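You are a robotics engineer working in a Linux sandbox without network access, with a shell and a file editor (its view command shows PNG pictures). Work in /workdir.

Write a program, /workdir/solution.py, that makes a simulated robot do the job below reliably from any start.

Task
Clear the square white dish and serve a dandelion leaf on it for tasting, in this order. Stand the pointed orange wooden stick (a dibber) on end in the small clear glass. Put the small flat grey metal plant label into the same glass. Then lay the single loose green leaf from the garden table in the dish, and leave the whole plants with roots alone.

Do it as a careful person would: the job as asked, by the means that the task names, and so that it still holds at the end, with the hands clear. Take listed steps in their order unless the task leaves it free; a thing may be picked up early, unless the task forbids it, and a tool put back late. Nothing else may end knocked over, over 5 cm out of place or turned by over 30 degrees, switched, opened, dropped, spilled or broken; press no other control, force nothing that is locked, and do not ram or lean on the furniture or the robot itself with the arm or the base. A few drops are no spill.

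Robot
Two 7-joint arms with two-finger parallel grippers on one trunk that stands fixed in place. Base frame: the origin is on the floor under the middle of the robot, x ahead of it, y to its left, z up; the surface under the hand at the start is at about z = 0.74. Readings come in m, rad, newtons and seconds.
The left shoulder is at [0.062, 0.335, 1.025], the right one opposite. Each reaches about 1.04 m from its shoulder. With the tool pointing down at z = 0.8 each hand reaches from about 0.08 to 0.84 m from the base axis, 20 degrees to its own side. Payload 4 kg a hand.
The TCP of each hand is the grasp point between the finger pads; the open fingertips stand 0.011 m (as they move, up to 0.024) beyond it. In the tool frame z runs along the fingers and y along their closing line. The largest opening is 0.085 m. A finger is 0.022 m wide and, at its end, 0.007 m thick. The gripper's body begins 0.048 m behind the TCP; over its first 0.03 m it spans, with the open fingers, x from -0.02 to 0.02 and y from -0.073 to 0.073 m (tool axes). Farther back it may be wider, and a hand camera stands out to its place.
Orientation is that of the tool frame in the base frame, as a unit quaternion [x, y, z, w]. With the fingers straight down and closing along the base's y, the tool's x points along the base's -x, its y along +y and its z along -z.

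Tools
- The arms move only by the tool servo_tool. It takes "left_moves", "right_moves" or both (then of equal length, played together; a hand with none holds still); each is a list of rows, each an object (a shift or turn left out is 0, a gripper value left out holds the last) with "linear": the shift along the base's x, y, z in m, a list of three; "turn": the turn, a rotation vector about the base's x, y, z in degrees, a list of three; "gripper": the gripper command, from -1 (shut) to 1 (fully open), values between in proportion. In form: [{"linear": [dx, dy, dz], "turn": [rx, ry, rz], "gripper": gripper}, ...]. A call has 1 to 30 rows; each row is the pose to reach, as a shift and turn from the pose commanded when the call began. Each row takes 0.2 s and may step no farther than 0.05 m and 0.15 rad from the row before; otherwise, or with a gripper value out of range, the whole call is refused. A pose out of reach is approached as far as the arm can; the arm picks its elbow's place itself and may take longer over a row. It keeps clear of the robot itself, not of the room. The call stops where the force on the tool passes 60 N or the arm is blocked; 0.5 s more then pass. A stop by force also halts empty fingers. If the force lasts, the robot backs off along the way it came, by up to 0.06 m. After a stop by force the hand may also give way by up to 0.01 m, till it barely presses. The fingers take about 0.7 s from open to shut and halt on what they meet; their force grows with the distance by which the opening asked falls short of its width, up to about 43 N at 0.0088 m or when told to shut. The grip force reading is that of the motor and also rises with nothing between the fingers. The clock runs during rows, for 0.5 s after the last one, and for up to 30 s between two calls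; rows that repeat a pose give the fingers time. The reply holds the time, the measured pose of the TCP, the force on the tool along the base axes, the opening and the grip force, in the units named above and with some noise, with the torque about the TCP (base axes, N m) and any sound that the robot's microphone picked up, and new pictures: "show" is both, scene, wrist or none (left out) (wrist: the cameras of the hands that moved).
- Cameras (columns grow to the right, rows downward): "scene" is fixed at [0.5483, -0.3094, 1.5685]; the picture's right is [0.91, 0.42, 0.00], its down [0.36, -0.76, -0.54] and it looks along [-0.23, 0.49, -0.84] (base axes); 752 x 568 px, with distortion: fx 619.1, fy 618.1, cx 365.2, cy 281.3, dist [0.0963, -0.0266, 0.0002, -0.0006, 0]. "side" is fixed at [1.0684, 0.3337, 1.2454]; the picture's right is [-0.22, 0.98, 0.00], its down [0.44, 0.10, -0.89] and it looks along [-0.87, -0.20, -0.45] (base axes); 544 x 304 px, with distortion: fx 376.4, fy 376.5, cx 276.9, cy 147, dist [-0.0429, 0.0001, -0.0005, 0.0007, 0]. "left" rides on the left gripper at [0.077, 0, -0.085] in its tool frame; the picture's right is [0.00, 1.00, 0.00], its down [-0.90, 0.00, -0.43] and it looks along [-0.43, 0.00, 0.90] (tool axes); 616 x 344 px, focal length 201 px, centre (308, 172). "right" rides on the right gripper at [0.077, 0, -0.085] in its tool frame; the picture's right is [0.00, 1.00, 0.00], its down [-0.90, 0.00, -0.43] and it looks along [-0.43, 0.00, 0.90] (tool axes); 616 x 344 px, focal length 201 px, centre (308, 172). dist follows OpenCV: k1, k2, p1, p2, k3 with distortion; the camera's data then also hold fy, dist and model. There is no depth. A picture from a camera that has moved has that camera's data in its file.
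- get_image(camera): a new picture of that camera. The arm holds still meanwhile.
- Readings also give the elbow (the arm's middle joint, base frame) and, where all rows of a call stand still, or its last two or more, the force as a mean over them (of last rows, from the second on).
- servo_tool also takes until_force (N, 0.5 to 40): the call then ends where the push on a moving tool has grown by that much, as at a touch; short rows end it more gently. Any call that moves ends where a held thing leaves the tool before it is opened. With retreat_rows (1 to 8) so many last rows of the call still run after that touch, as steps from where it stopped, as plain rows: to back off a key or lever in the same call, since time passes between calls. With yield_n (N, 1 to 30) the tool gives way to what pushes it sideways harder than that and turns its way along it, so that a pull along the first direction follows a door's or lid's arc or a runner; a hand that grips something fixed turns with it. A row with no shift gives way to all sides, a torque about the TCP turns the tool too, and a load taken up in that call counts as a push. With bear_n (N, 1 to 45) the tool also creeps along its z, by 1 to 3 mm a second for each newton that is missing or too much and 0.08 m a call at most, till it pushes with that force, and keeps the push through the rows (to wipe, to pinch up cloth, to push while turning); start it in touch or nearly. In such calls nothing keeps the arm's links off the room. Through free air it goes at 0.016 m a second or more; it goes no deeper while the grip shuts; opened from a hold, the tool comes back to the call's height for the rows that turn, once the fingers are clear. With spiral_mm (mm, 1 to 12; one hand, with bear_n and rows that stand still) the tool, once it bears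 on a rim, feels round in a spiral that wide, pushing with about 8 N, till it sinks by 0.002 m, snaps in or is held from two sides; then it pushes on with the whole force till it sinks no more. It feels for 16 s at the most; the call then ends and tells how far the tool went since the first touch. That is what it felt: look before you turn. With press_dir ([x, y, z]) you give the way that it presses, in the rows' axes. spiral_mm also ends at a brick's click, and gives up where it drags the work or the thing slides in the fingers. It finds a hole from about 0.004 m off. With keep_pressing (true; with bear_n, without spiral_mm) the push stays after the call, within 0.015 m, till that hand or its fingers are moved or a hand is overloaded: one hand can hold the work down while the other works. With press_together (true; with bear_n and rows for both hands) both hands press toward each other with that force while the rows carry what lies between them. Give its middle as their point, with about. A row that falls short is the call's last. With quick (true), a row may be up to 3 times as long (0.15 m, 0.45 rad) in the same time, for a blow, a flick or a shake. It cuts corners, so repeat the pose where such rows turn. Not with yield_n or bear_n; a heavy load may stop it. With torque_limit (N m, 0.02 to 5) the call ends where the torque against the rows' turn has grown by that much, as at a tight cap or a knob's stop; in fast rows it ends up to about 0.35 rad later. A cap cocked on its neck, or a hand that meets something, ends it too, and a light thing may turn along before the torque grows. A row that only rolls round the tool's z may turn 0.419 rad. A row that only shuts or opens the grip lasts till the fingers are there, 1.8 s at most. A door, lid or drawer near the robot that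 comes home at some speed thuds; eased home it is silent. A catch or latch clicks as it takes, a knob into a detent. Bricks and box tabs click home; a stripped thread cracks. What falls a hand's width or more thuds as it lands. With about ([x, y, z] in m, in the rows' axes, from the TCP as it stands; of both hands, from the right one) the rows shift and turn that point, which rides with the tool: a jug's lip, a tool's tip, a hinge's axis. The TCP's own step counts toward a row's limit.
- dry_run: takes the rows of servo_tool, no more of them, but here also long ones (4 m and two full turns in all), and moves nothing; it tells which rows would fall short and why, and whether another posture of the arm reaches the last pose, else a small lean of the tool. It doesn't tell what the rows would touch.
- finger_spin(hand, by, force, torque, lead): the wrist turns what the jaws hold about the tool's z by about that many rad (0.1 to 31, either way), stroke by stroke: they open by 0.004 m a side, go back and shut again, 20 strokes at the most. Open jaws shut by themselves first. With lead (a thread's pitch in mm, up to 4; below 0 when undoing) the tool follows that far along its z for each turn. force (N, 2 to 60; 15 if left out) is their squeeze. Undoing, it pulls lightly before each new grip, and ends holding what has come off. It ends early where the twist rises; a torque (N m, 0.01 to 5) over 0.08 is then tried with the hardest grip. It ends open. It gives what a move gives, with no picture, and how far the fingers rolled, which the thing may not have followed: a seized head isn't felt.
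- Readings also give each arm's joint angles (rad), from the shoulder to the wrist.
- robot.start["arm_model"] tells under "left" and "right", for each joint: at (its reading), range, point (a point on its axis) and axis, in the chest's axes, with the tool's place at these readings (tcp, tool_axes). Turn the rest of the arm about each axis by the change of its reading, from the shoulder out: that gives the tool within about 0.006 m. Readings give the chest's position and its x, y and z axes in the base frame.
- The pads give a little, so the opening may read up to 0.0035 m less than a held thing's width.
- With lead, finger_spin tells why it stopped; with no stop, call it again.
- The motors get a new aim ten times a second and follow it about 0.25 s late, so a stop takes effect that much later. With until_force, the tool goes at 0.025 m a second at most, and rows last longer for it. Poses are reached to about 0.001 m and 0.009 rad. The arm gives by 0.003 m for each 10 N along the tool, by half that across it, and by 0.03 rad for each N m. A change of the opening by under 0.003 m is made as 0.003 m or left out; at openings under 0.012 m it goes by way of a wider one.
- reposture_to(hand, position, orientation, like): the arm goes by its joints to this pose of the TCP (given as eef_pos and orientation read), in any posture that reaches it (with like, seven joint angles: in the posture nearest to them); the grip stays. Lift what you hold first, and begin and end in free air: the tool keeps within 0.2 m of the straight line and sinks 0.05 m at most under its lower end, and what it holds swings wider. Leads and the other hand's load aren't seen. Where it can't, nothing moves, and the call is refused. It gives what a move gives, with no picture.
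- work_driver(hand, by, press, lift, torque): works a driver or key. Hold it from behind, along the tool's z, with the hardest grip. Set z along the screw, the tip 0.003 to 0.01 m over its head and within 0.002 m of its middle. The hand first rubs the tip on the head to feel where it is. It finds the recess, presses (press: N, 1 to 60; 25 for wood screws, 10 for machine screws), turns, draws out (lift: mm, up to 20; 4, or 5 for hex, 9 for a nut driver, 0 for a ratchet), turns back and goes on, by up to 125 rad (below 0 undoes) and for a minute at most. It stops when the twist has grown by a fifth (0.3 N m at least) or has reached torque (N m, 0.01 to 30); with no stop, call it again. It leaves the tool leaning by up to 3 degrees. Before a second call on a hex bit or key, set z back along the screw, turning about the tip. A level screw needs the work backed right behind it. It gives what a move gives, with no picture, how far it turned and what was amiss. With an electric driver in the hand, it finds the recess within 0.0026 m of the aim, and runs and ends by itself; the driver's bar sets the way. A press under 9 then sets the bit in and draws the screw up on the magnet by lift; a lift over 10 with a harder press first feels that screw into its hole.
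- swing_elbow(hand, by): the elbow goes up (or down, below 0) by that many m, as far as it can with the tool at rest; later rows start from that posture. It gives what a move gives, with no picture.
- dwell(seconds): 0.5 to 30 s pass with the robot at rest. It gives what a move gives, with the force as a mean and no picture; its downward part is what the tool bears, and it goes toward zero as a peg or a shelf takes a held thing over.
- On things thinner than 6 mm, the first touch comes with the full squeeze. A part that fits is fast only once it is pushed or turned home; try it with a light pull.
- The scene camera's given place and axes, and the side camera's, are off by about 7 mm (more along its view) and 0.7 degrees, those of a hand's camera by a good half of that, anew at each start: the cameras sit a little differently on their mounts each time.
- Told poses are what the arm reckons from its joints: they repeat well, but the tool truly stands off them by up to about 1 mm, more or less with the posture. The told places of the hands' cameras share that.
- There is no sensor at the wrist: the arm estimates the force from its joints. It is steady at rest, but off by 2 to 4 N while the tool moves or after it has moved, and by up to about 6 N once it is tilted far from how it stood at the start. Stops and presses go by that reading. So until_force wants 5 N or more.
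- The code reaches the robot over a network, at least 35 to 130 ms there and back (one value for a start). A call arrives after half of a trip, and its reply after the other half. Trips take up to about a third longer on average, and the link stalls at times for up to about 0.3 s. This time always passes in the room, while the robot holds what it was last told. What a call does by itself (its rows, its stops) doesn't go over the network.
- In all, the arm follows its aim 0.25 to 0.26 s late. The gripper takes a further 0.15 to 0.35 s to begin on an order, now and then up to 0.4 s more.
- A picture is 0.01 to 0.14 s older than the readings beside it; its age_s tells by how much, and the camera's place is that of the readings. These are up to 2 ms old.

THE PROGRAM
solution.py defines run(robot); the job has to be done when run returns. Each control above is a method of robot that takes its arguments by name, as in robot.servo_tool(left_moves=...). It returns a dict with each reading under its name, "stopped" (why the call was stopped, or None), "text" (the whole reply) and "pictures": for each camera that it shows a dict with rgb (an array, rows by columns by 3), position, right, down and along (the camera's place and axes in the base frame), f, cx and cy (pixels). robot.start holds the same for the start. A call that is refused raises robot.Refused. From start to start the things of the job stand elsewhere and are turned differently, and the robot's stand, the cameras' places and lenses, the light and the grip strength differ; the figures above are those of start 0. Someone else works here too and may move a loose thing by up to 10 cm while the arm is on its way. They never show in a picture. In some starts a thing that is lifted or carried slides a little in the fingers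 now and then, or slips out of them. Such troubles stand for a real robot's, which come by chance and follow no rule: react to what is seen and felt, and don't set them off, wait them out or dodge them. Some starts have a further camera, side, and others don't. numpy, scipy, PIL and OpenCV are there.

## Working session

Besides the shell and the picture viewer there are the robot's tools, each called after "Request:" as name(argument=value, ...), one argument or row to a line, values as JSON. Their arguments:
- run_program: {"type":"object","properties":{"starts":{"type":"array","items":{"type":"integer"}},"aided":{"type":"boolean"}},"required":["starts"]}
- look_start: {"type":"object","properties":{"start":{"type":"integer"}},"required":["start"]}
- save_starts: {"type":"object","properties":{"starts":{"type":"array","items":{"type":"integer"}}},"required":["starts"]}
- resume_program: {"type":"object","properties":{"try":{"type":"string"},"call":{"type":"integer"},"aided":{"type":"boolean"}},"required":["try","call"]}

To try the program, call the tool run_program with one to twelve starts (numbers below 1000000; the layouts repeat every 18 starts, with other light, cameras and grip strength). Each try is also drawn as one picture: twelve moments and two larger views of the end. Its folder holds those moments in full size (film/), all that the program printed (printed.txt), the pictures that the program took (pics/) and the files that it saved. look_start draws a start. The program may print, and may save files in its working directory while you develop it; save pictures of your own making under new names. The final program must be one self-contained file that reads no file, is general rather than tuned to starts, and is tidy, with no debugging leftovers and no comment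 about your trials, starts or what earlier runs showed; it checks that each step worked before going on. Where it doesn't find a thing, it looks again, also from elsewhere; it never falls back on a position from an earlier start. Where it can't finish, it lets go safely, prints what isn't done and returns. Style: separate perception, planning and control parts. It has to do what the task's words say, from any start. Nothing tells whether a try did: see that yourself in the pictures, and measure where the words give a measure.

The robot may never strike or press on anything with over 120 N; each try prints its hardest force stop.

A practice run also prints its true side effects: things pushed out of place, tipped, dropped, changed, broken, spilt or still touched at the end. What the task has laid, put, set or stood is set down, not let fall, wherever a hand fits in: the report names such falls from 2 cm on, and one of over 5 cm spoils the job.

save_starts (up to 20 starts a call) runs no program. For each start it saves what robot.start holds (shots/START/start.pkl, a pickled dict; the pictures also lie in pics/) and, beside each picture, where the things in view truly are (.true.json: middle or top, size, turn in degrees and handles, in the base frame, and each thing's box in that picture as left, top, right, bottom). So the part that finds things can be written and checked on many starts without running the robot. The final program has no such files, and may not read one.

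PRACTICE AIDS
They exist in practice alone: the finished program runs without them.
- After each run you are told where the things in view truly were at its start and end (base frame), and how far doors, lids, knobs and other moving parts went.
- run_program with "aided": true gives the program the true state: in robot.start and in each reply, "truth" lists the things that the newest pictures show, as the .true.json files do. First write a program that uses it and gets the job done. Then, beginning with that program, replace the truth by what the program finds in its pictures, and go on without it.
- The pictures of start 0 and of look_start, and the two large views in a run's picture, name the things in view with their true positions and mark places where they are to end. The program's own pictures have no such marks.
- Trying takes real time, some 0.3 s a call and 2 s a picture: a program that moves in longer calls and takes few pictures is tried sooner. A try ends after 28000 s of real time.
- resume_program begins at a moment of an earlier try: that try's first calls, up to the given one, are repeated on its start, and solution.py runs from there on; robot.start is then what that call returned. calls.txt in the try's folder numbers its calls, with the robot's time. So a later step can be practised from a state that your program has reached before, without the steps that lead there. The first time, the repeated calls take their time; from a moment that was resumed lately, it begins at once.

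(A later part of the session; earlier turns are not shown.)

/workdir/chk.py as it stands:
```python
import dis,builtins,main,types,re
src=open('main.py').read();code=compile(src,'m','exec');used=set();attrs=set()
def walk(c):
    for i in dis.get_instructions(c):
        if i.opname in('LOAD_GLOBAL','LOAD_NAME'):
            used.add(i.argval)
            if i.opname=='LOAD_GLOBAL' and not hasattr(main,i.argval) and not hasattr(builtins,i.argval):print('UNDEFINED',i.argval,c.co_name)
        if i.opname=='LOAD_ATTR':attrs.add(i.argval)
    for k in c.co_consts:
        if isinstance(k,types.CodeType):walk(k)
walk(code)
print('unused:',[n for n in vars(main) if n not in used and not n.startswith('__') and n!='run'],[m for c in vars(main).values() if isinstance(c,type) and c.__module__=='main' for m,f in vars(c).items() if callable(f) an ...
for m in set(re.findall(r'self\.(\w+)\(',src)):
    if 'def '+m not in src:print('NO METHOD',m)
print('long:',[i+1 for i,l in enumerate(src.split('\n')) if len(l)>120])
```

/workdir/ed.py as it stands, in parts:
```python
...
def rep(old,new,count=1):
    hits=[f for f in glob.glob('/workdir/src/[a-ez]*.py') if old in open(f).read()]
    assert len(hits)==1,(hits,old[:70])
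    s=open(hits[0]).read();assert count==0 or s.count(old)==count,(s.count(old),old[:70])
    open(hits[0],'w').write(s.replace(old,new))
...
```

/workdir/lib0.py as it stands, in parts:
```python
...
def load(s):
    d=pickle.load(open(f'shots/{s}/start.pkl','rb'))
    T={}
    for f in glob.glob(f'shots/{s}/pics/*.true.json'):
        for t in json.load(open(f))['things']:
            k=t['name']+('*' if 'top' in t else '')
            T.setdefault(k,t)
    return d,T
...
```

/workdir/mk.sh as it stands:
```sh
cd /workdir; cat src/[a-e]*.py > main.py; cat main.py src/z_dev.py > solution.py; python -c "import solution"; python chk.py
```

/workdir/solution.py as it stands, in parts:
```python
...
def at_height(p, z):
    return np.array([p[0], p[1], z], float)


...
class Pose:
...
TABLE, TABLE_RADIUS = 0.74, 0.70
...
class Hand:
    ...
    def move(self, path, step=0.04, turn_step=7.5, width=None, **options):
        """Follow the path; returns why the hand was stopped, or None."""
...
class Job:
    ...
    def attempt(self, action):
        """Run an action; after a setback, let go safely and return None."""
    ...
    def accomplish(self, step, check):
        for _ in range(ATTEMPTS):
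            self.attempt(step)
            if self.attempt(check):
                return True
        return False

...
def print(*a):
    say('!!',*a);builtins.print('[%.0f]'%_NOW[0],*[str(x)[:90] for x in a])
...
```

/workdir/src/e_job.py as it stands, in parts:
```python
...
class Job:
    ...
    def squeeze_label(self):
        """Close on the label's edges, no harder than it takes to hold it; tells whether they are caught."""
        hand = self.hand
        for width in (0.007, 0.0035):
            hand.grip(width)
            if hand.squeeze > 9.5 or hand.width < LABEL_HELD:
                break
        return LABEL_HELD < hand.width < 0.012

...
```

```bash
cd /workdir; cat src/b1_camera.py
```

```text
# ---- The hand's shape, in the tool frame ----

FULL_OPENING = 0.085
FINGER_TIP = 0.024
LENS = np.array([0.077, 0.0, -0.085])


def low_edge(tilt):
    """The middle of the fingers' lowest edge when the tool is tilted."""
    return np.array([math.copysign(0.011, tilt), 0.0, FINGER_TIP])


def gripper_boxes(width):
    """Boxes (x, y and z ranges) that enclose the fingers and their links."""
    half = width / 2
    tip = FINGER_TIP - 0.013 * (max(width - 0.03, 0.0) / (FULL_OPENING - 0.03)) ** 2
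    boxes = [((-0.011, 0.011), (half, half + 0.008), (tip - 0.004, tip)),
             ((-0.011, 0.011), (half, half + 0.013), (tip - 0.037, tip - 0.004)),
             ((-0.020, 0.020), (half, half + 0.026), (-0.075, tip - 0.040)),
             ((-0.022, 0.022), (0.0, 0.045), (-0.095, -0.054))]
    outer = np.linspace(half + 0.030, max(0.067, half + 0.031), 6)
    back = np.linspace(tip - 0.037, -0.075, 7)
    boxes += [((-0.016, 0.016), (half, y), (low, high)) for y, high, low in zip(outer, back, back[1:])]
    return boxes + [(x, (-y[1], -y[0]), z) for x, y, z in boxes]


WRIST_BOXES = [((-0.057, -0.030), (-0.018, 0.018), (-0.120, -0.080)),
               ((0.065, 0.103), (-0.015, 0.015), (-0.118, -0.078)),
               ((0.038, 0.088), (-0.046, 0.046), (-0.165, -0.135)),
               ((-0.042, 0.042), (-0.042, 0.042), (-0.360, -0.095))]


# ======================================================================================
# Perception
# ======================================================================================

WOOD = np.array([135.0, 118.0, 106.0])   # pictures are balanced so that the table has this colour


@dataclass
class Calibration:
    """What the pictures tell about the hand camera's mount and its colours."""
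    shift: np.ndarray
    twist: np.ndarray
    gains: np.ndarray


class View:
    """One picture of the hand camera together with the place it was taken from."""

    def __init__(self, picture, pose, width, calibration):
        self.picture, self.pose, self.width = picture, pose, width
        self.raw = np.asarray(picture["rgb"], np.float32)
        self.focal = np.array([picture["f"], picture.get("fy", picture["f"])], float)
        self.centre = np.array([picture["cx"], picture["cy"]], float) - 0.5
        if picture.get("dist") is not None:
            matrix = np.vstack([np.c_[np.diag(self.focal), self.centre], UP])
            self.raw = cv2.undistort(self.raw, matrix, np.array(picture["dist"], float))
        self.calibrate(calibration)
        self.open = self.unhidden()

    def calibrate(self, calibration):
        p, rot = self.picture, self.pose.rot
        self.position = np.array(p["position"]) + rot @ calibration.shift
        self.axes = Rotation.from_rotvec(rot @ calibration.twist).apply([p["right"], p["down"], p["along"]])
        self.rgb = self.raw * calibration.gains.astype(np.float32)

    def project(self, points):
        local = (np.asarray(points) - self.position) @ self.axes.T
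        return local[..., :2] / np.maximum(local[..., 2:], 1e-3) * self.focal + self.centre

    def unhidden(self):
        """1 where the picture shows the room, 0 where it shows the gripper."""
        mask = np.ones(self.raw.shape[:2], np.uint8)
        for box in gripper_boxes(self.width):
            corners = self.project(self.pose.to_base(list(itertools.product(*box))))
            cv2.fillConvexPoly(mask, cv2.convexHull(corners.round().astype(np.int32)), 0)
        return cv2.erode(mask, np.ones((5, 5), np.uint8)).astype(np.float32)

    def sample(self, image, points):
        """The image's values at a 2-D array of points, and which of the points are in sight."""
        pixels = self.project(points).astype(np.float32)
        values = cv2.remap(image, pixels, None, cv2.INTER_LINEAR, borderMode=cv2.BORDER_REPLICATE)
        return values, cv2.remap(self.open, pixels, None, cv2.INTER_LINEAR) > 0.99


class Grid:
    """A level lattice of points; pictures are mapped onto it to be seen from straight above."""

    def __init__(self, centre, half, cell):
        self.cell = cell
        x, y = (c + cell * np.arange(-round(h / cell), round(h / cell) + 1)
                for c, h in zip(centre, np.broadcast_to(half, 2)))
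        self.xy = np.stack(np.meshgrid(x, y, indexing="ij"), -1)

    def at(self, z):
        return np.dstack([self.xy, np.full(self.xy.shape[:2], z)])

    def blur(self, image, sigma):
        return cv2.GaussianBlur(image.astype(np.float32), (0, 0), sigma / self.cell)

    def mean(self, views, feature, heights):
        """The mean of feature(rgb) over the views and heights, and how many views saw each cell."""
        total, count = 0.0, 0.0
        for view in views:
            image = feature(view.rgb).astype(np.float32)
            for z in heights:
                values, seen = view.sample(image, self.at(z))
                total, count = total + values * seen, count + seen
        return (total / np.maximum(count, 1)).astype(np.float32), count / len(heights)


WORK_AREA = Grid((0.55, 0.12), (0.37, 0.56), 0.002)


def grey(rgb):
    return rgb.mean(-1)


def calibrate(views, calibration):
    """Balance the colours, and correct the camera's mount until all views show one table top."""
    grid = Grid((0.55, 0.12), (0.25, 0.40), 0.002)
    points, colours = grid.at(TABLE), []
    for view in views:
        values, seen = view.sample(view.raw, points)
        colours.append(values[seen])
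    gains = WOOD / np.median(np.concatenate(colours), 0)
    spread = np.array([0.005, 0.005, 0.01, 0.008, 0.008, 0.008])
    origin = np.r_[calibration.shift, calibration.twist]
    state = origin.copy()
    for blur in (0.008, 0.008, 0.006, 0.004, 0.004, 0.003, 0.003, 0.002, 0.002, 0.002, 0.002):
        calibration = Calibration(state[:3], state[3:], gains)
        images, slopes, weights = [], [], []
        for view in views:
            view.calibrate(calibration)
            image, seen = view.sample(np.log(grey(view.rgb) + 20), points)
            images.append(grid.blur(image, blur) - grid.blur(image, 3 * blur))
            rays = points - view.position
            gx, gy = np.gradient(images[-1], grid.cell)
            normal = np.dstack([gx, gy, -(gx * rays[..., 0] + gy * rays[..., 1]) / rays[..., 2]])
            slopes.append(np.dstack([normal @ view.pose.rot, np.cross(rays, normal) @ view.pose.rot]))
            weights.append((grid.blur(seen, 2 * blur) > 0.95) * unit(rays)[..., 2] ** 4)
        information, pull = np.diag(spread ** -2.0), (origin - state) / spread ** 2
        for i, j in itertools.combinations(range(len(views)), 2):
            error = images[i] - images[j]
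            noise = grid.blur(error ** 2, 0.012) + 1e-5
            mismatch = noise / (grid.blur(images[i] ** 2 + images[j] ** 2, 0.012) + 1e-5)
            weight = np.minimum(weights[i], weights[j]) * np.exp(-4 * mismatch) / noise * 0.01
            used = weight > 1e-3
            slope = (slopes[i] - slopes[j])[used]
            information += (slope.T * weight[used]) @ slope
            pull += slope.T @ (weight * error)[used]
        state = state + np.linalg.solve(information, pull)
    calibration = Calibration(state[:3], state[3:], gains)
    for view in views:
        view.calibrate(calibration)
    return calibration
```

```bash
cd /workdir; cat src/b2_detect.py; cat o.sh ed.py
```

```text
# ---- Colours ----

def tints(rgb):
    red, green, blue = np.moveaxis(np.log(rgb + 4), -1, 0)
    return red - green, green - blue, grey(rgb)


def colour_class(redness, yellowness, brightness):
    def mask(rgb):
        bounds = (redness, yellowness, brightness)
        return np.all([(v > low) & (v < high) for v, (low, high) in zip(tints(rgb), bounds)], 0)
    return mask


is_orange = colour_class((0.26, 0.60), (0.36, 1.1), (60, 255))
is_white = colour_class((-0.06, 0.09), (-0.12, 0.07), (165, 999))
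is_wood = colour_class((0.095, 0.26), (0.02, 0.24), (45, 240))
is_leaf = colour_class((-0.70, -0.08), (0.28, 2.0), (55, 255))
is_twine = colour_class((-0.30, -0.02), (0.02, 0.30), (15, 110))
is_bowl = colour_class((0.18, 0.50), (0.28, 1.1), (50, 220))
is_pole = colour_class((0.33, 0.80), (0.10, 0.38), (25, 120))


def orangeness(rgb):
    return np.clip((rgb[..., 0] - rgb[..., 2] - 25) / 85, 0, 1) * (tints(rgb)[0] > 0.12)


def whiteness(rgb):
    return np.clip((rgb.min(-1) - 100) / 110, 0, 1)


def label_likeness(rgb):
    redness, yellowness, brightness = tints(cv2.GaussianBlur(rgb, (0, 0), 0.7))
    return np.exp(-0.5 * (((redness - 0.04) / 0.05) ** 2 + (np.maximum(yellowness, 0) / 0.04) ** 2
                          + (np.log((brightness + 4) / 105) / 0.3) ** 2))


def darkness(rgb):
    return -np.log(grey(rgb) + 20)


# ---- Searching and fitting ----

def match_shape(grid, image, outside, reach, yaws=(0.0,), border=0.012):
    """For each cell, how well the image shows a shape there (inside less border), and at what yaw.

    outside(along, across) is the distance from the shape's outline, negative within.
    """
    offsets = Grid((0, 0), reach + border, grid.cell).at(0.0)
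    scores = []
    for yaw in yaws:
        distance = outside(offsets @ direction(yaw), offsets @ direction(yaw + 90))
        inner, outer = distance < 0, (distance > grid.cell) & (distance < border)
        kernel = (inner / inner.sum() - outer / outer.sum()).astype(np.float32)
        scores.append(cv2.filter2D(image, -1, kernel, borderType=cv2.BORDER_CONSTANT))
    return np.max(scores, 0), np.asarray(yaws)[np.argmax(scores, 0)]


def bar(length, width):
    return lambda along, across: np.maximum(np.abs(along) - length / 2, np.abs(across) - width / 2)


def peak(score):
    return np.unravel_index(np.argmax(score), score.shape)


def fit_outline(views, feature, outline, starts, scale, gaps=(0.003, 0.0012)):
    """The parameters whose outline has the most feature just inside and the least just outside.

    outline(parameters, view) gives points and their outward normals.  Returns the parameters and the
    mean contrast.
    """
    images = [feature(view.rgb).astype(np.float32) for view in views]

    def contrast(parameters, gap):
        total, count, size = 0.0, 0, 0
        for view, image in zip(views, images):
            points, normals = outline(parameters, view)
            values, seen = view.sample(image, np.stack([points - gap * normals, points + gap * normals]))
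            steps = (values[0] - values[1])[seen.all(0)]
            total, count, size = total + steps.sum(), count + len(steps), len(points)
        return total / max(count, 0.3 * size)

    best = max((np.array(start, float) for start in starts), key=lambda p: contrast(p, gaps[0]))
    for gap in gaps:
        simplex = best + np.vstack([np.zeros(len(best)), np.diag(scale)]) * gap / gaps[0]
        best = optimize.minimize(lambda p: -contrast(p, gap) - contrast(p, 0.5 * gap), best, method="Nelder-Mead",
                                 options={"initial_simplex": simplex, "maxfev": 70 * len(best),
                                          "xatol": 1e-4, "fatol": 1e-4}).x
    return best, contrast(best, gaps[-1])


def steepest(views, point, count):
    """The views that see the point from nearest and most nearly straight above."""
    def rank(view):
        ray = view.position - point
        seen = view.sample(view.open, Grid(point[:2], 0.04, 0.02).at(point[2]))[1].mean()
        return seen ** 2 * unit(ray)[2] ** 4 / np.linalg.norm(ray)
    return sorted(views, key=rank, reverse=True)[:count]


# ---- The table ----

def find_table(views):
    """The round table top, from the part of its edge that faces the robot."""
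    normals = np.array([direction(yaw) for yaw in range(130, 231, 2)])
    starts = itertools.product(np.arange(0.8, 1.11, 0.03), np.arange(-0.2, 0.21, 0.05))
    best, _ = fit_outline(views, is_wood, lambda p, _: (at_height(p, TABLE) + TABLE_RADIUS * normals, normals),
                          starts, [0.02, 0.02], gaps=(0.04, 0.01))
    return Column(at_height(best, TABLE), TABLE_RADIUS, 0.0)


# ---- The dish ----

def dish_outline(parameters, _):
    x, y, yaw = parameters
    straight = DISH_HALF - DISH_CORNER
    points, normals = [], []
    for side in range(4):
        normal, along = direction(yaw + 90 * side), direction(yaw + 90 * side + 90)
        points.append(DISH_HALF * normal + np.outer(np.linspace(-straight, straight, 15), along))
        normals.append(np.tile(normal, (15, 1)))
    return np.vstack(points) + [x, y, TABLE + DISH_RIM], np.vstack(normals)


def find_dish(views, grid=WORK_AREA):
    image = grid.mean(views, is_white, [TABLE + DISH_RIM])[0]
    shape = Dish(np.zeros(3), 0.0)
    score, yaws = match_shape(grid, image, lambda a, b: shape.outside(np.dstack([a, b, 0 * a])), 0.085,
                              np.arange(0, 90, 7.5), border=0.02)
    score -= 2 * np.maximum(grid.blur(image, 0.07) - 0.45, 0)   # a white thing far larger than the dish
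    cell = peak(score)
    if score[cell] < 0.45:
        return None
    near = steepest(views, at_height(grid.xy[cell], TABLE), 2)
    (x, y, yaw), contrast = fit_outline(near, whiteness, dish_outline, [[*grid.xy[cell], yaws[cell]]],
                                        [0.004, 0.004, 4], gaps=(0.005, 0.002))
    return Dish(np.array([x, y, TABLE]), yaw) if contrast > 0.38 else None


# ---- The glass ----

def ring_scores(views, grid):
    """How much each cell looks like the middle of the glass's rim, a thin dark circle."""
    def shifted(image, offset):
        matrix = np.float32([[1, 0, -offset[1] / grid.cell], [0, 1, -offset[0] / grid.cell]])
        return cv2.warpAffine(image, matrix, image.shape[::-1])

    total, count = 0.0, 0.0
    for view in views:
        points = grid.at(TABLE + GLASS_RIM)
        image, seen = view.sample(darkness(view.rgb), points)
        image = grid.blur(image, 0.0007)
        steepness = unit(points - view.position)[..., 2] ** 6 if len(views) > 1 else 1
        weight = (ndimage.binary_erosion(seen, iterations=3) * steepness).astype(np.float32)
        for yaw in np.arange(0, 180, 11.25):
            radial = direction(yaw)
            ridge = image - np.maximum(shifted(image, 0.003 * radial), shifted(image, -0.003 * radial))
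            ridge = np.maximum(shifted(ridge, 0.0006 * radial), shifted(ridge, -0.0006 * radial))
            ridge = np.clip(ridge / 0.08, 0, 1) * weight
            for offset in (GLASS_RADIUS * radial, -GLASS_RADIUS * radial):
                total, count = total + shifted(ridge, offset), count + shifted(weight, offset)
    return total / (count + 6.0)


def glass_candidates(views, grid, others, count):
    """The likeliest places of the glass, each with its score, away from the other upright things."""
    score = ring_scores(views, grid)
    for column in others:
        score[column.covers(grid.xy, 0.015)] = 0
    found = []
    for _ in range(count):
        cell = peak(score)
        found.append((at_height(grid.xy[cell], TABLE), float(score[cell])))
        score[np.linalg.norm(grid.xy - grid.xy[cell], axis=-1) < 0.04] = 0
    return found


# ---- Things to keep clear of ----

def find_column(views, grid, free, mask, radius, wall, height, levels, threshold):
    """A round thing in the free cells whose outer `wall` is in the mask at the given levels."""
    image, seen = grid.mean(views, mask, [TABLE + z for z in levels])
    image = image[tuple(ndimage.distance_transform_edt(seen < 0.5, return_distances=False, return_indices=True))]
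    score = free * match_shape(grid, image, lambda a, b: np.abs(np.hypot(a, b) - radius + wall / 2) - wall / 2,
                               radius, border=0.02)[0]
    cell = peak(score)
    return Column(at_height(grid.xy[cell], TABLE), radius, height) if score[cell] > threshold else None


def find_pole(views, grid, free):
    """The parasol's pole stands where its red-brown strip begins, seen from each camera outward."""
    votes, points = 0.0, grid.at(TABLE)
    for view in views:
        mask = is_pole(view.rgb) * view.open
        away = unit((points - view.position) * [1, 1, 0])
        shaft = np.minimum(view.sample(mask, points)[0], view.sample(mask, points + 0.03 * away)[0])
        before, seen = view.sample(mask, points - 0.035 * away)
        votes = votes + free * grid.blur(shaft * (1 - before) * seen, 0.008)
    return Column(points[peak(votes)], 0.024, 1.5) if votes.max() > 0.15 else None


def find_obstacles(views, top, dish):
    grid = Grid((0.60, 0.12), (0.42, 0.62), 0.003)
    free = top.covers(grid.xy) & (dish is None or dish.outside(grid.at(0.0)) > 0.02)
    spool = find_column(views, grid, free, is_twine, 0.036, 0.036, 0.079, (0.04, 0.06, 0.077), 0.2)
    bowl = find_column(views, grid, free, is_bowl, 0.140, 0.140, 0.112, (0.11,), 0.3)
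    ashtray = find_column(views, grid, free, whiteness, 0.040, 0.006, 0.027, (0.026,), 0.2)
    return [column for column in (spool, bowl, ashtray, find_pole(views, grid, free)) if column]


def behind(view, points, column):
    """Which of the points on the table the view shows through or behind the column."""
    rays = (view.position - points) / (view.position - points)[..., 2:]
    heights = np.linspace(0, min(column.height, 0.12), 5)
    return np.min([column.distance(points + height * rays) for height in heights], 0) < 0.002


# ---- The dibber ----

def dibber_outline(rod, view):
    stations = np.r_[0.002, 0.005, np.arange(0.01, 0.122, 0.004)] - DIBBER_LENGTH / 2
    middles = rod.at(stations)
    across = unit(np.cross(rod.axis, middles - view.position))
    radii = dibber_radius(stations)[:, None]
    points, normals = [middles + radii * across, middles - radii * across], [across, -across]
    for sign, radius in ((-1, 0.008), (1, 0.0035)):
        ball = rod.at(sign * (DIBBER_LENGTH / 2 - radius))
        side = unit(np.cross(rod.axis, ball - view.position))
        out = sign * unit(np.cross(ball - view.position, side))
        fan = np.radians(np.linspace(-35, 35, 6))[:, None]
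        normals.append(np.cos(fan) * out + np.sin(fan) * side)
        points.append(ball + radius * normals[-1])
    return np.vstack(points), np.vstack(normals)


def fit_dibber(views, place, starts, scale):
    """Fit the dibber, which place(*parameters) puts somewhere; returns it and the contrast."""
    best, contrast = fit_outline(views, orangeness, lambda p, view: dibber_outline(place(*p), view), starts,
                                 scale, gaps=(0.004, 0.002, 0.0015))
    return place(*best), contrast


def resting(x, y, yaw, dish, length, thickness, balance=0.0):
    """A long thing as it lies at that place: on the table, in the dish or across its rim."""
    stations, slopes = np.linspace(-0.48, 0.48, 65) * length, np.linspace(-0.6, 0.6, 241)
    ground = dish.surface(np.array([x, y, 0.0]) + np.outer(stations, direction(yaw))) + thickness(stations)
    heights = (ground - np.outer(slopes, stations)).max(1)
    lowest = np.argmin(heights + balance * slopes + 1e-4 * np.abs(slopes))
    return Rod(np.array([x, y, heights[lowest]]), unit(direction(yaw) + slopes[lowest] * UP))


def resting_dibber(x, y, yaw, dish):
    return resting(x, y, yaw, dish, DIBBER_LENGTH, dibber_radius, DIBBER_BALANCE)


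def find_lying_dibber(views, grid, dish):
    place = functools.partial(resting_dibber, dish=dish)
    z = TABLE + 0.015
    image = grid.mean(views, is_orange, [z])[0]
    score, yaws = match_shape(grid, image, bar(DIBBER_LENGTH - 0.01, 0.014), 0.066, np.arange(0, 180, 7.5))
    score -= 3 * np.maximum(grid.blur(image, 0.03) - 0.22, 0)   # an orange thing far larger than the dibber
    cell = peak(score)
    if score[cell] < 0.3:
        return None
    near = steepest(views, at_height(grid.xy[cell], z), 2)
    fits = [fit_dibber(near, place, [[*grid.xy[cell], yaws[cell] + flip]], [0.004, 0.004, 4]) for flip in (0, 180)]
    rod, contrast = max(fits, key=lambda fit: fit[1])
    return rod if contrast > 0.3 else None


def leaning_starts(foot_radius, rim_radius, rise):
    """Feet and slopes of the ways in which a long thing can lean in the glass."""
    feet = [np.zeros(2)] + [foot_radius * direction(yaw)[:2] for yaw in range(0, 360, 45)]
    return [[*foot, *((rim_radius * direction(yaw)[:2] - foot) / rise)] for foot in feet for yaw in range(0, 360, 15)]


def find_standing_dibber(views, glass):
    def place(x, y, lean_x, lean_y):
        axis = unit([lean_x, lean_y, 1.0])
        return Rod(glass.centre + [x, y, GLASS_FLOOR + 0.008] + (DIBBER_LENGTH / 2 - 0.008) * axis, axis)

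    rod, contrast = fit_dibber(views, place, leaning_starts(0.011, 0.019, 0.041), [0.004, 0.004, 0.08, 0.08])
    return rod if contrast > 0.25 and flat_distance(rod.at(-0.055), glass.centre) < GLASS_RADIUS else None


# ---- The label ----

def label_outline(rod, across):
    sides = rod.at(np.linspace(-0.025, 0.025, 14))
    width = np.outer(np.linspace(-0.002, 0.002, 4), across)
    points = [sides + across * LABEL_WIDTH / 2, sides - across * LABEL_WIDTH / 2,
              rod.at(LABEL_LENGTH / 2) + width, rod.at(-LABEL_LENGTH / 2) + width]
    normals = np.repeat([across, -across, rod.axis, -rod.axis], [14, 14, 4, 4], 0)
    return np.vstack(points), normals


def resting_label(x, y, yaw, dish):
    return resting(x, y, yaw, dish, LABEL_LENGTH, lambda stations: 0.001)


def find_lying_label(view, grid, top, dish, others):
    z = TABLE + 0.005
    free = top.covers(grid.xy, -0.005) & ~np.any([behind(view, grid.at(TABLE), column) for column in others], 0)
    image = grid.mean([view], label_likeness, [z])[0] * free
    score, yaws = match_shape(grid, image, bar(LABEL_LENGTH - 0.004, LABEL_WIDTH - 0.002), 0.03,
                              np.arange(0, 180, 7.5), border=0.007)
    cell = peak(score)
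    if score[cell] < 0.15:
        return None
    best, contrast = fit_outline([view], label_likeness,
                                 lambda p, _: label_outline(resting_label(*p, dish), direction(p[2] + 90)),
                                 [[*grid.xy[cell], yaws[cell]]], [0.003, 0.003, 5], gaps=(0.003, 0.002))
    return resting_label(*best, dish) if contrast > 0.28 and flat_distance(best, grid.xy[cell]) < 0.012 else None


def news(view, earlier, point):
    """The view with all painted out that an earlier one from about the same place shows too, near the point."""
    corners = point + 0.05 * np.array([direction(yaw) for yaw in (0, 90, 180, 270)])
    warp = cv2.getPerspectiveTransform(*(v.project(corners).astype(np.float32) for v in (earlier, view)))
    old = cv2.warpPerspective(earlier.rgb, warp, view.open.shape[::-1])
    change = np.abs(cv2.GaussianBlur(np.log((view.rgb + 20) / (old + 20)), (0, 0), 1.0)).max(-1)
    painted = copy.copy(view)
    painted.rgb = np.where(change[..., None] > 0.09, view.rgb, WOOD.astype(np.float32))
    return painted


def label_in_glass(views, earlier, glass):
    """How clearly the views agree on a label that leans in the glass and is not in the earlier views."""
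    def outline(p, view):
        axis = unit([p[2], p[3], 1.0])
        rod = Rod(glass.centre + [p[0], p[1], GLASS_FLOOR] + LABEL_LENGTH / 2 * axis, axis)
        return label_outline(rod, 0.8 * unit(np.cross(axis, rod.centre - view.position)))

    views = [news(*pair, glass.centre + 0.02 * UP) for pair in zip(views, earlier)]
    return fit_outline(views, label_likeness, outline, leaning_starts(0.014, 0.023, 0.049),
                       [0.003, 0.003, 0.06, 0.06], gaps=(0.003,))[1]


# ---- The leaf ----

def leaf_shape(points, z):
    """The leaf that the points show, straightened out along its stem; None if the shape is no leaf."""
    axis, across = np.linalg.svd(points - points.mean(0), full_matrices=False)[2]
    along = (points - points.mean(0)) @ axis
    along = -along if along.max() > -along.min() else along   # the blade is broadest toward its tip
    if not 0.07 < np.ptp(along) < 0.15 or np.ptp(points @ across) > 0.06:
        return None
    station = max(along.max() - LEAF_LENGTH / 2 - LEAF_GRIP, along.min() + 0.004)
    grip = points[np.abs(along - station) <= np.abs(along - station).min() + 0.004].mean(0)
    ahead = points[(along > station) & (along < station + 0.06)].mean(0)
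    axis = unit(at_height(ahead - grip, 0.0))
    return Rod(at_height(grip, z) + LEAF_GRIP * axis, axis)


def find_leaf(views, grid):
    """The green shape that is as large as one leaf and lies by itself; a whole plant is far larger."""
    z = TABLE + 0.002
    image, seen = grid.mean(views, is_leaf, [z])
    green = cv2.morphologyEx((image > 0.4).astype(np.uint8), cv2.MORPH_OPEN, np.ones((2, 2), np.uint8)) > 0
    groups, count = ndimage.label(ndimage.distance_transform_edt(~green) * grid.cell < 0.012)
    unknown = seen < 0.5
    unknown[[0, -1], :] = unknown[:, [0, -1]] = True
    shapes = [grid.xy[green & (groups == index)] for index in range(1, count + 1) if not unknown[groups == index].any()]
    leaves = (leaf_shape(points, z) for points in sorted(shapes, key=len, reverse=True)
              if 0.0005 < len(points) * grid.cell ** 2 < 0.0032)
    return next(filter(None, leaves), None)


def leaf_in_fingers(view):
    window = Grid((0.026, 0.0), (0.010, 0.014), 0.001).at(FINGER_TIP)
    return view.sample(is_leaf(view.rgb).astype(np.float32), view.pose.to_base(window))[0].mean() > 0.08


def leaf_in_dish(view, dish):
    grid = Grid(dish.centre[:2], 0.11, 0.0015)
    green = grid.at(0.0)[grid.mean([view], is_leaf, [dish.centre[2] + 0.010])[0] > 0.4]
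    return len(green) * grid.cell ** 2 > 0.0007 and (dish.outside(green) < 0).mean() > 0.93
# compact log: o.sh run [from_time] [to_time]
awk -F'[][ ]+' -v a=${2:-0} -v b=${3:-9999} '($2+0>=a && $2+0<=b) || $0 !~ /^\[/' /workdir/runs/$1/out.txt | grep -v "find_dish\|chose a viewpoint" | sed 's/stopped in row \([0-9]*\) (left hand): the force on the tool changed.*/TOUCH/; s/ [0-9.]*s / /' | cut -c1-170
import glob
def rep(old,new,count=1):
    hits=[f for f in glob.glob('/workdir/src/[a-ez]*.py') if old in open(f).read()]
    assert len(hits)==1,(hits,old[:70])
    s=open(hits[0]).read();assert count==0 or s.count(old)==count,(s.count(old),old[:70])
    open(hits[0],'w').write(s.replace(old,new))
def between(a,b,new):
    hits=[f for f in glob.glob('/workdir/src/[a-e]*.py') if a in open(f).read()]
    assert len(hits)==1,(hits,a)
    s=open(hits[0]).read();i=s.index(a);j=s.index(b,i+1) if b else len(s)
    open(hits[0],'w').write(s[:i]+new+s[j:])
```

```bash
cd /workdir; sh mk.sh; sed -n 60,70p runs/025_start43/calls.txt | cut -c1-160; cat >> solution.py <<'EOF'

def _run2(self):
    steps = [("put the label into the glass", self.put_label, self.label_is_in)]
    self.accomplish(self.survey, lambda: self.world.glass)
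    self.attempt(self.dibber_is_in)
    print(self.accomplish(*steps[0][1:]))
    self.hand.move([Pose(at_height(self.hand.pose.pos, TABLE + 0.25), self.hand.pose.rot)])
Job.run=_run2
EOF
ls runs | tail -8
```

```text
unused: [] []
long: []
60 112.1 s servo_tool
61 113.1 s servo_tool
62 119.2 s servo_tool
63 120.2 s servo_tool
64 120.9 s servo_tool
65 122.7 s servo_tool
66 124.0 s servo_tool
67 124.1 s dry_run
68 126.6 s servo_tool
69 127.4 s servo_tool
70 127.5 s dry_run
023_start50
024_start43
025_start37
025_start38
025_start40
025_start41
025_start43
025_start50
```

Request:
resume_program(
  try="025_start43",
  call=66,
  aided=true,
)

```text
start 43: the program ran to its end; ended at 276 s after 93 calls; force stops 0; side effects: none; picture: runs/026_start43/film.png
truly, at the start (base frame, m): wooden dibber middle [0.43, 0.162, 0.76], turned 161.0 degrees; small glass top [0.3, 0.101, 0.749], turned 30.0 degrees; zinc plant label middle [0.465, 0.171, 0.747], turned -22.0 degrees; dandelion leaf middle [0.42, -0.121, 0.741], its own corners [[0.368, -0.068, 0.741], [0.431, -0.165, 0.743], [0.464, -0.154, 0.743], [0.373, -0.064, 0.741]], 100% lying open; dish top [0.478, 0.191, 0.746], turned 71.0 degrees; wooden salad bowl middle [0.665, 0.51, 0.795], turned 90.0 degrees; twine spool middle [0.456, 0.086, 0.778], turned 90.0 degrees; square dish middle [0.477, 0.191, 0.749], turned 71.0 degrees; short twine middle [0.541, 0.027, 0.741]; twine end middle [0.502, 0.082, 0.752]; chopping board middle [0.664, -0.161, 0.744], turned -48.0 degrees; small glass middle [0.3, 0.101, 0.769], turned 30.0 degrees; dandelion flower middle [0.738, 0.298, 0.748], turned 124.0 degrees; cigarette stub middle [0.611, 0.096, 0.76], turned 98.0 degrees; twine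 coil middle [0.542, 0.114, 0.742]; cigarette stub middle [0.618, 0.086, 0.753], turned 170.0 degrees
truly, at the end (base frame, m): wooden dibber middle [0.284, 0.091, 0.812], turned -153.0 degrees; small glass top [0.3, 0.101, 0.749], turned 31.0 degrees; zinc plant label middle [0.307, 0.097, 0.771], turned 62.0 degrees; dandelion leaf middle [0.42, -0.121, 0.741], its own corners [[0.368, -0.068, 0.741], [0.431, -0.165, 0.743], [0.464, -0.154, 0.743], [0.373, -0.064, 0.741]], 100% lying open; dish top [0.477, 0.192, 0.746], turned 72.0 degrees; small glass middle [0.3, 0.101, 0.769], turned 31.0 degrees; twine spool middle [0.456, 0.086, 0.778], turned 90.0 degrees; twine end middle [0.502, 0.082, 0.752]; square dish middle [0.477, 0.192, 0.749], turned 72.0 degrees; twine coil middle [0.542, 0.114, 0.742]; short twine middle [0.541, 0.027, 0.741]; cigarette stub middle [0.611, 0.096, 0.76], turned 98.0 degrees; cigarette stub middle [0.617, 0.108, 0.753], turned 174.0 degrees; cigarette stub middle [0.618, 0.086, 0.753], turned 170.0 degrees; cigarette stub middle [0.625, 0.098, 0.76], turned 78.0 degrees; cigarette stub middle [0.622, 0.119, 0.753], turned -178.0 degrees
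[273] True
```

```bash
cd /workdir; sh o.sh 026_start43
```

```text
[148.7 c19] calibrate (-2.3,-0.9,1.7) (-0.17,0.05,-0.20)
[148.7 c19] find_obstacles ['(456,90)', '(666,510)', '(618,105)', '(711,51)']
[148.7 c19] find_lying_dibber None c0.16 | T (284,91,812) -152.0 77 
[148.7 c19] find_leaf (423.2,-120.8,742.0) yaw -51.4 el 0.0 | T (420,-121,741)   0.744
[148.7 c19] glass_candidates [('(299.0,102.0)', 0.58), ('(591.5,-39.0)', 0.29), ('(450.5,-208.5)', 0.27)] 
[165.8 c22] glass_candidates [('(300.5,102.0)', 0.62)] | T (300,101,769) 31.0 0 
[168.2 c25] glass_candidates [('(300.5,102.0)', 0.71)] | T (300,101,769) 31.0 0 
[176.6 c31] find_standing_dibber (283.9,91.6,811.0) yaw -152.8 el 76.8 c0.54 | T (284,91,812) -152.0 77 
[181.7 c34] find_lying_label (454.8,156.2,746.7) yaw 144.8 el 0.0 c0.75 | T (456,155,747) -35.0 1 
[181.7 c34] label_drags 132
[189.7 c36] chose the label (456.8,158.9,772.9) h235 z(-0.31,-0.43,-0.85) room 9.2
[193.2 c38]    servo (456.9,158.9,773.2) w 0.0 gf 12.0 F [1.6, 1.9, -0.1] TOUCH
[202.3 c44] find_lying_label (462.1,168.9,746.7) yaw 145.0 el 0.0 c0.65 | T (463,168,747) -35.0 1 
[206.2 c46] chose the label (449.4,177.9,771.7) h145 z(0.21,-0.15,-0.97) room 16.6
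[207.0 c47] find_lying_label (461.6,169.1,746.7) yaw 145.0 el 0.0 c0.65 | T (463,168,747) -35.0 1 
[211.2 c49]    servo (449.0,178.1,771.8) w 0.0152 gf 0.0 F [0.1, 1.2, 0.2] TOUCH
[218.3 c51]    servo (449.0,177.9,771.6) w 0.0095 gf 5.4 F [0.7, -0.2, 2.1] 
[220.0 c52]    servo (448.9,177.9,771.6) w 0.0095 gf 21.6 F [0.9, -0.5, 2.8] 
[223.7 c55] inhand rel label true end (1.0,1.2,0.7) mid (1.2,1.4,0.2) ang 1
[225.4 c56]    servo (409.7,188.5,785.9) w 0.0205 gf 0.0 F [-0.8, 0.1, -1.2] 
[229.1 c60] find_lying_label (423.7,183.2,754.1) yaw 161.3 el 14.6 c0.38 | T (425,182,754) -18.0 14 
[229.1 c60] label_grasps 29
[229.1 c60] label_grasps 29
[229.1 c61]    dry left hand would fall short: row 2, 3, 4 (row 2: joint 4 at its end (1 is at the shoulder); short by 
[229.1 c62]    dry left hand would fall short: row 3, 4 (row 3: joint 4 at its end (1 is at the shoulder); short by 0.0
[229.1 c63]    dry left hand would fall short: row 2, 3, 4 (row 2: joint 4 at its end (1 is at the shoulder); short by 
[229.1 c64]    dry left hand would fall short: row 3, 4 (row 3: joint 4 at its end (1 is at the shoulder); short by 0.0
[229.1 c65]    dry left hand would fall short: row 2, 3, 4 (row 2: joint 4 at its end (1 is at the shoulder); short by 
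[229.1 c66]    dry left hand would fall short: row 2, 3, 4 (row 2: joint 4 at its end (1 is at the shoulder); short by 
[229.1 c67]    dry left hand would fall short: row 2, 3, 4 (row 2: joint 4 at its end (1 is at the shoulder); short by 
[229.1 c68]    dry left hand would fall short: row 3, 4 (row 3: joint 4 at its end (1 is at the shoulder); short by 0.0
[233.0 c70] chose the label (401.9,190.5,779.7) h161 z(0.35,-0.12,-0.93) room 44.2
[233.7 c71] find_lying_label (424.3,183.3,754.1) yaw 161.4 el 14.6 c0.5 | T (425,182,754) -18.0 14 
[233.7 c71] label_grasps 28
[237.7 c73]    servo (402.6,190.4,780.1) w 0.0201 gf 0.1 F [0.3, -1.0, -0.1] 
[239.2 c74]    servo (402.7,190.5,780.3) w 0.0099 gf 6.9 F [-0.7, -0.3, -0.2] 
[245.3 c75]    servo (402.7,190.5,780.3) w 0.0099 gf 6.6 F [-0.6, -0.1, -0.4] 
[246.9 c76] label_drops 235
[252.4 c78] chose the glass (311.3,108.9,824.9) h213 z(-0.47,-0.30,-0.83) room 3.6
[253.2 c79] glass_candidates [('(300.5,102.0)', 0.65)] | T (300,101,769) 31.0 0 
[253.2 c79] inhand hover label true end (0.7,0.1,0.1) mid (0.4,0.5,0.4) ang 1
[257.0 c80]    servo (310.8,108.8,825.0) w 0.0099 gf 6.8 F [1.7, 0.9, -0.4] 
[257.7 c81] inhand rel label true end (0.6,0.0,0.1) mid (0.4,0.4,0.4) ang 1
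[259.3 c82]    servo (311.0,108.9,825.2) w 0.0148 gf 0.0 F [1.7, 0.9, -0.3] 
[265.2 c86] glass_candidates [('(300.5,100.5)', 0.7)] | T (300,101,769) 31.0 0 
[273.3 c92] find_standing_dibber (283.1,91.5,811.2) yaw -150.2 el 77.6 c0.47 | T (284,91,812) -153.0 77 
[273.3 c92] label_in_glass 0.78 | T (307,97,771) 62.0 53 
[273.3 c92] !! True
```

```bash
cd /workdir; python - <<'EOF'
import pickle
L=pickle.load(open('runs/026_start43/log.pkl','rb'))
for i in list(range(49,57))+list(range(72,84)):
    n,k,r=L[i]
    kk={a:(b if a!='left_moves' else (len(b),b[0].get('gripper'))) for a,b in k.items()}
    print(i,n,kk,r.get('time'),r.get('left_width'),r.get('left_grip_force'),r.get('stopped'))
    if i in (51,52,74,75): print('    ',r['text'][:300].replace('\n',' | '))
EOF
```

```text
49 servo_tool {'left_moves': (11, None), 'until_force': 5} 211.2 0.0152 0.0 stopped in row 8 (left hand): the force on the tool changed by as much as was asked; the commanded pose now lies on the row's line, as far along as the tool got
50 servo_tool {'left_moves': (2, None)} 212.2 0.0152 0.1 None
51 servo_tool {'left_moves': (4, -0.8352941176470589)} 218.3 0.0095 5.4 None
     time: 218.3 | left_eef_pos: [0.449, 0.1779, 0.7716] | left_orientation: [0.946, -0.297, 0.125, 0.036] | left_contact_force: [0.7, -0.2, 2.1] | left_mean force: [0.7, 0.09, 2.18] | left_torque: [-0.02, 0.0, 0.01] | left_width: 0.0095 | left_grip_force: 5.4 | left_joint angles: [-0.473, 1.239, -1.388, 2.182, 1.644, 1
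52 servo_tool {'left_moves': (4, -0.9176470588235294)} 220.0 0.0095 21.6 None
     time: 220.0 | left_eef_pos: [0.4489, 0.1779, 0.7716] | left_orientation: [0.946, -0.298, 0.126, 0.036] | left_contact_force: [0.9, -0.5, 2.8] | left_mean force: [0.81, -0.44, 2.71] | left_torque: [0.22, 0.03, 0.02] | left_width: 0.0095 | left_grip_force: 21.6 | left_joint angles: [-0.475, 1.239, -1.388, 2.187, 1.65
53 servo_tool {'left_moves': (4, None)} 221.4 0.0095 21.6 None
54 servo_tool {'left_moves': (5, None)} 222.9 0.0095 22.0 None
55 servo_tool {'left_moves': (1, None), 'show': 'wrist'} 223.7 0.0095 21.9 None
56 servo_tool {'left_moves': (4, -0.5294117647058824)} 225.4 0.0205 0.0 None
72 servo_tool {'left_moves': (3, None)} 235.5 0.0201 0.1 None
73 servo_tool {'left_moves': (8, None), 'until_force': 5} 237.7 0.0201 0.1 None
74 servo_tool {'left_moves': (4, -0.8352941176470589)} 239.2 0.0099 6.9 None
     time: 239.2 | left_eef_pos: [0.4027, 0.1905, 0.7803] | left_orientation: [0.969, -0.158, 0.187, 0.032] | left_contact_force: [-0.7, -0.3, -0.2] | left_mean force: [-0.4, -0.33, -0.34] | left_torque: [0.05, -0.12, 0.19] | left_width: 0.0099 | left_grip_force: 6.9 | left_joint angles: [-0.401, 1.166, -1.356, 2.456, 1
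75 servo_tool {'left_moves': (4, -0.9176470588235294)} 245.3 0.0099 6.6 None
     time: 245.3 | left_eef_pos: [0.4027, 0.1905, 0.7803] | left_orientation: [0.969, -0.158, 0.187, 0.032] | left_contact_force: [-0.6, -0.1, -0.4] | left_mean force: [-0.55, -0.23, -0.29] | left_torque: [0.03, -0.11, 0.19] | left_width: 0.0099 | left_grip_force: 6.6 | left_joint angles: [-0.401, 1.166, -1.356, 2.456, 
76 servo_tool {'left_moves': (5, None)} 246.9 0.0099 7.3 None
77 dry_run {'left_moves': (6, None)} None None None None
78 servo_tool {'left_moves': (19, None)} 252.4 0.0099 7.2 None
79 servo_tool {'left_moves': (1, None), 'show': 'wrist'} 253.2 0.0099 7.1 None
80 servo_tool {'left_moves': (16, None), 'until_force': 5} 257.0 0.0099 6.8 None
81 servo_tool {'left_moves': (1, None), 'show': 'wrist'} 257.7 0.0099 6.5 None
82 servo_tool {'left_moves': (4, -0.6470588235294118)} 259.3 0.0148 0.0 None
83 servo_tool {'left_moves': (6, None)} 261.0 0.0144 0.1 None
```

```bash
cd /workdir; python - <<'EOF'
from ed import *
rep("for width in (0.007, 0.0035):","for width in (0.007, 0.002):")
EOF
sh mk.sh
```

```text
unused: [] []
long: []
```

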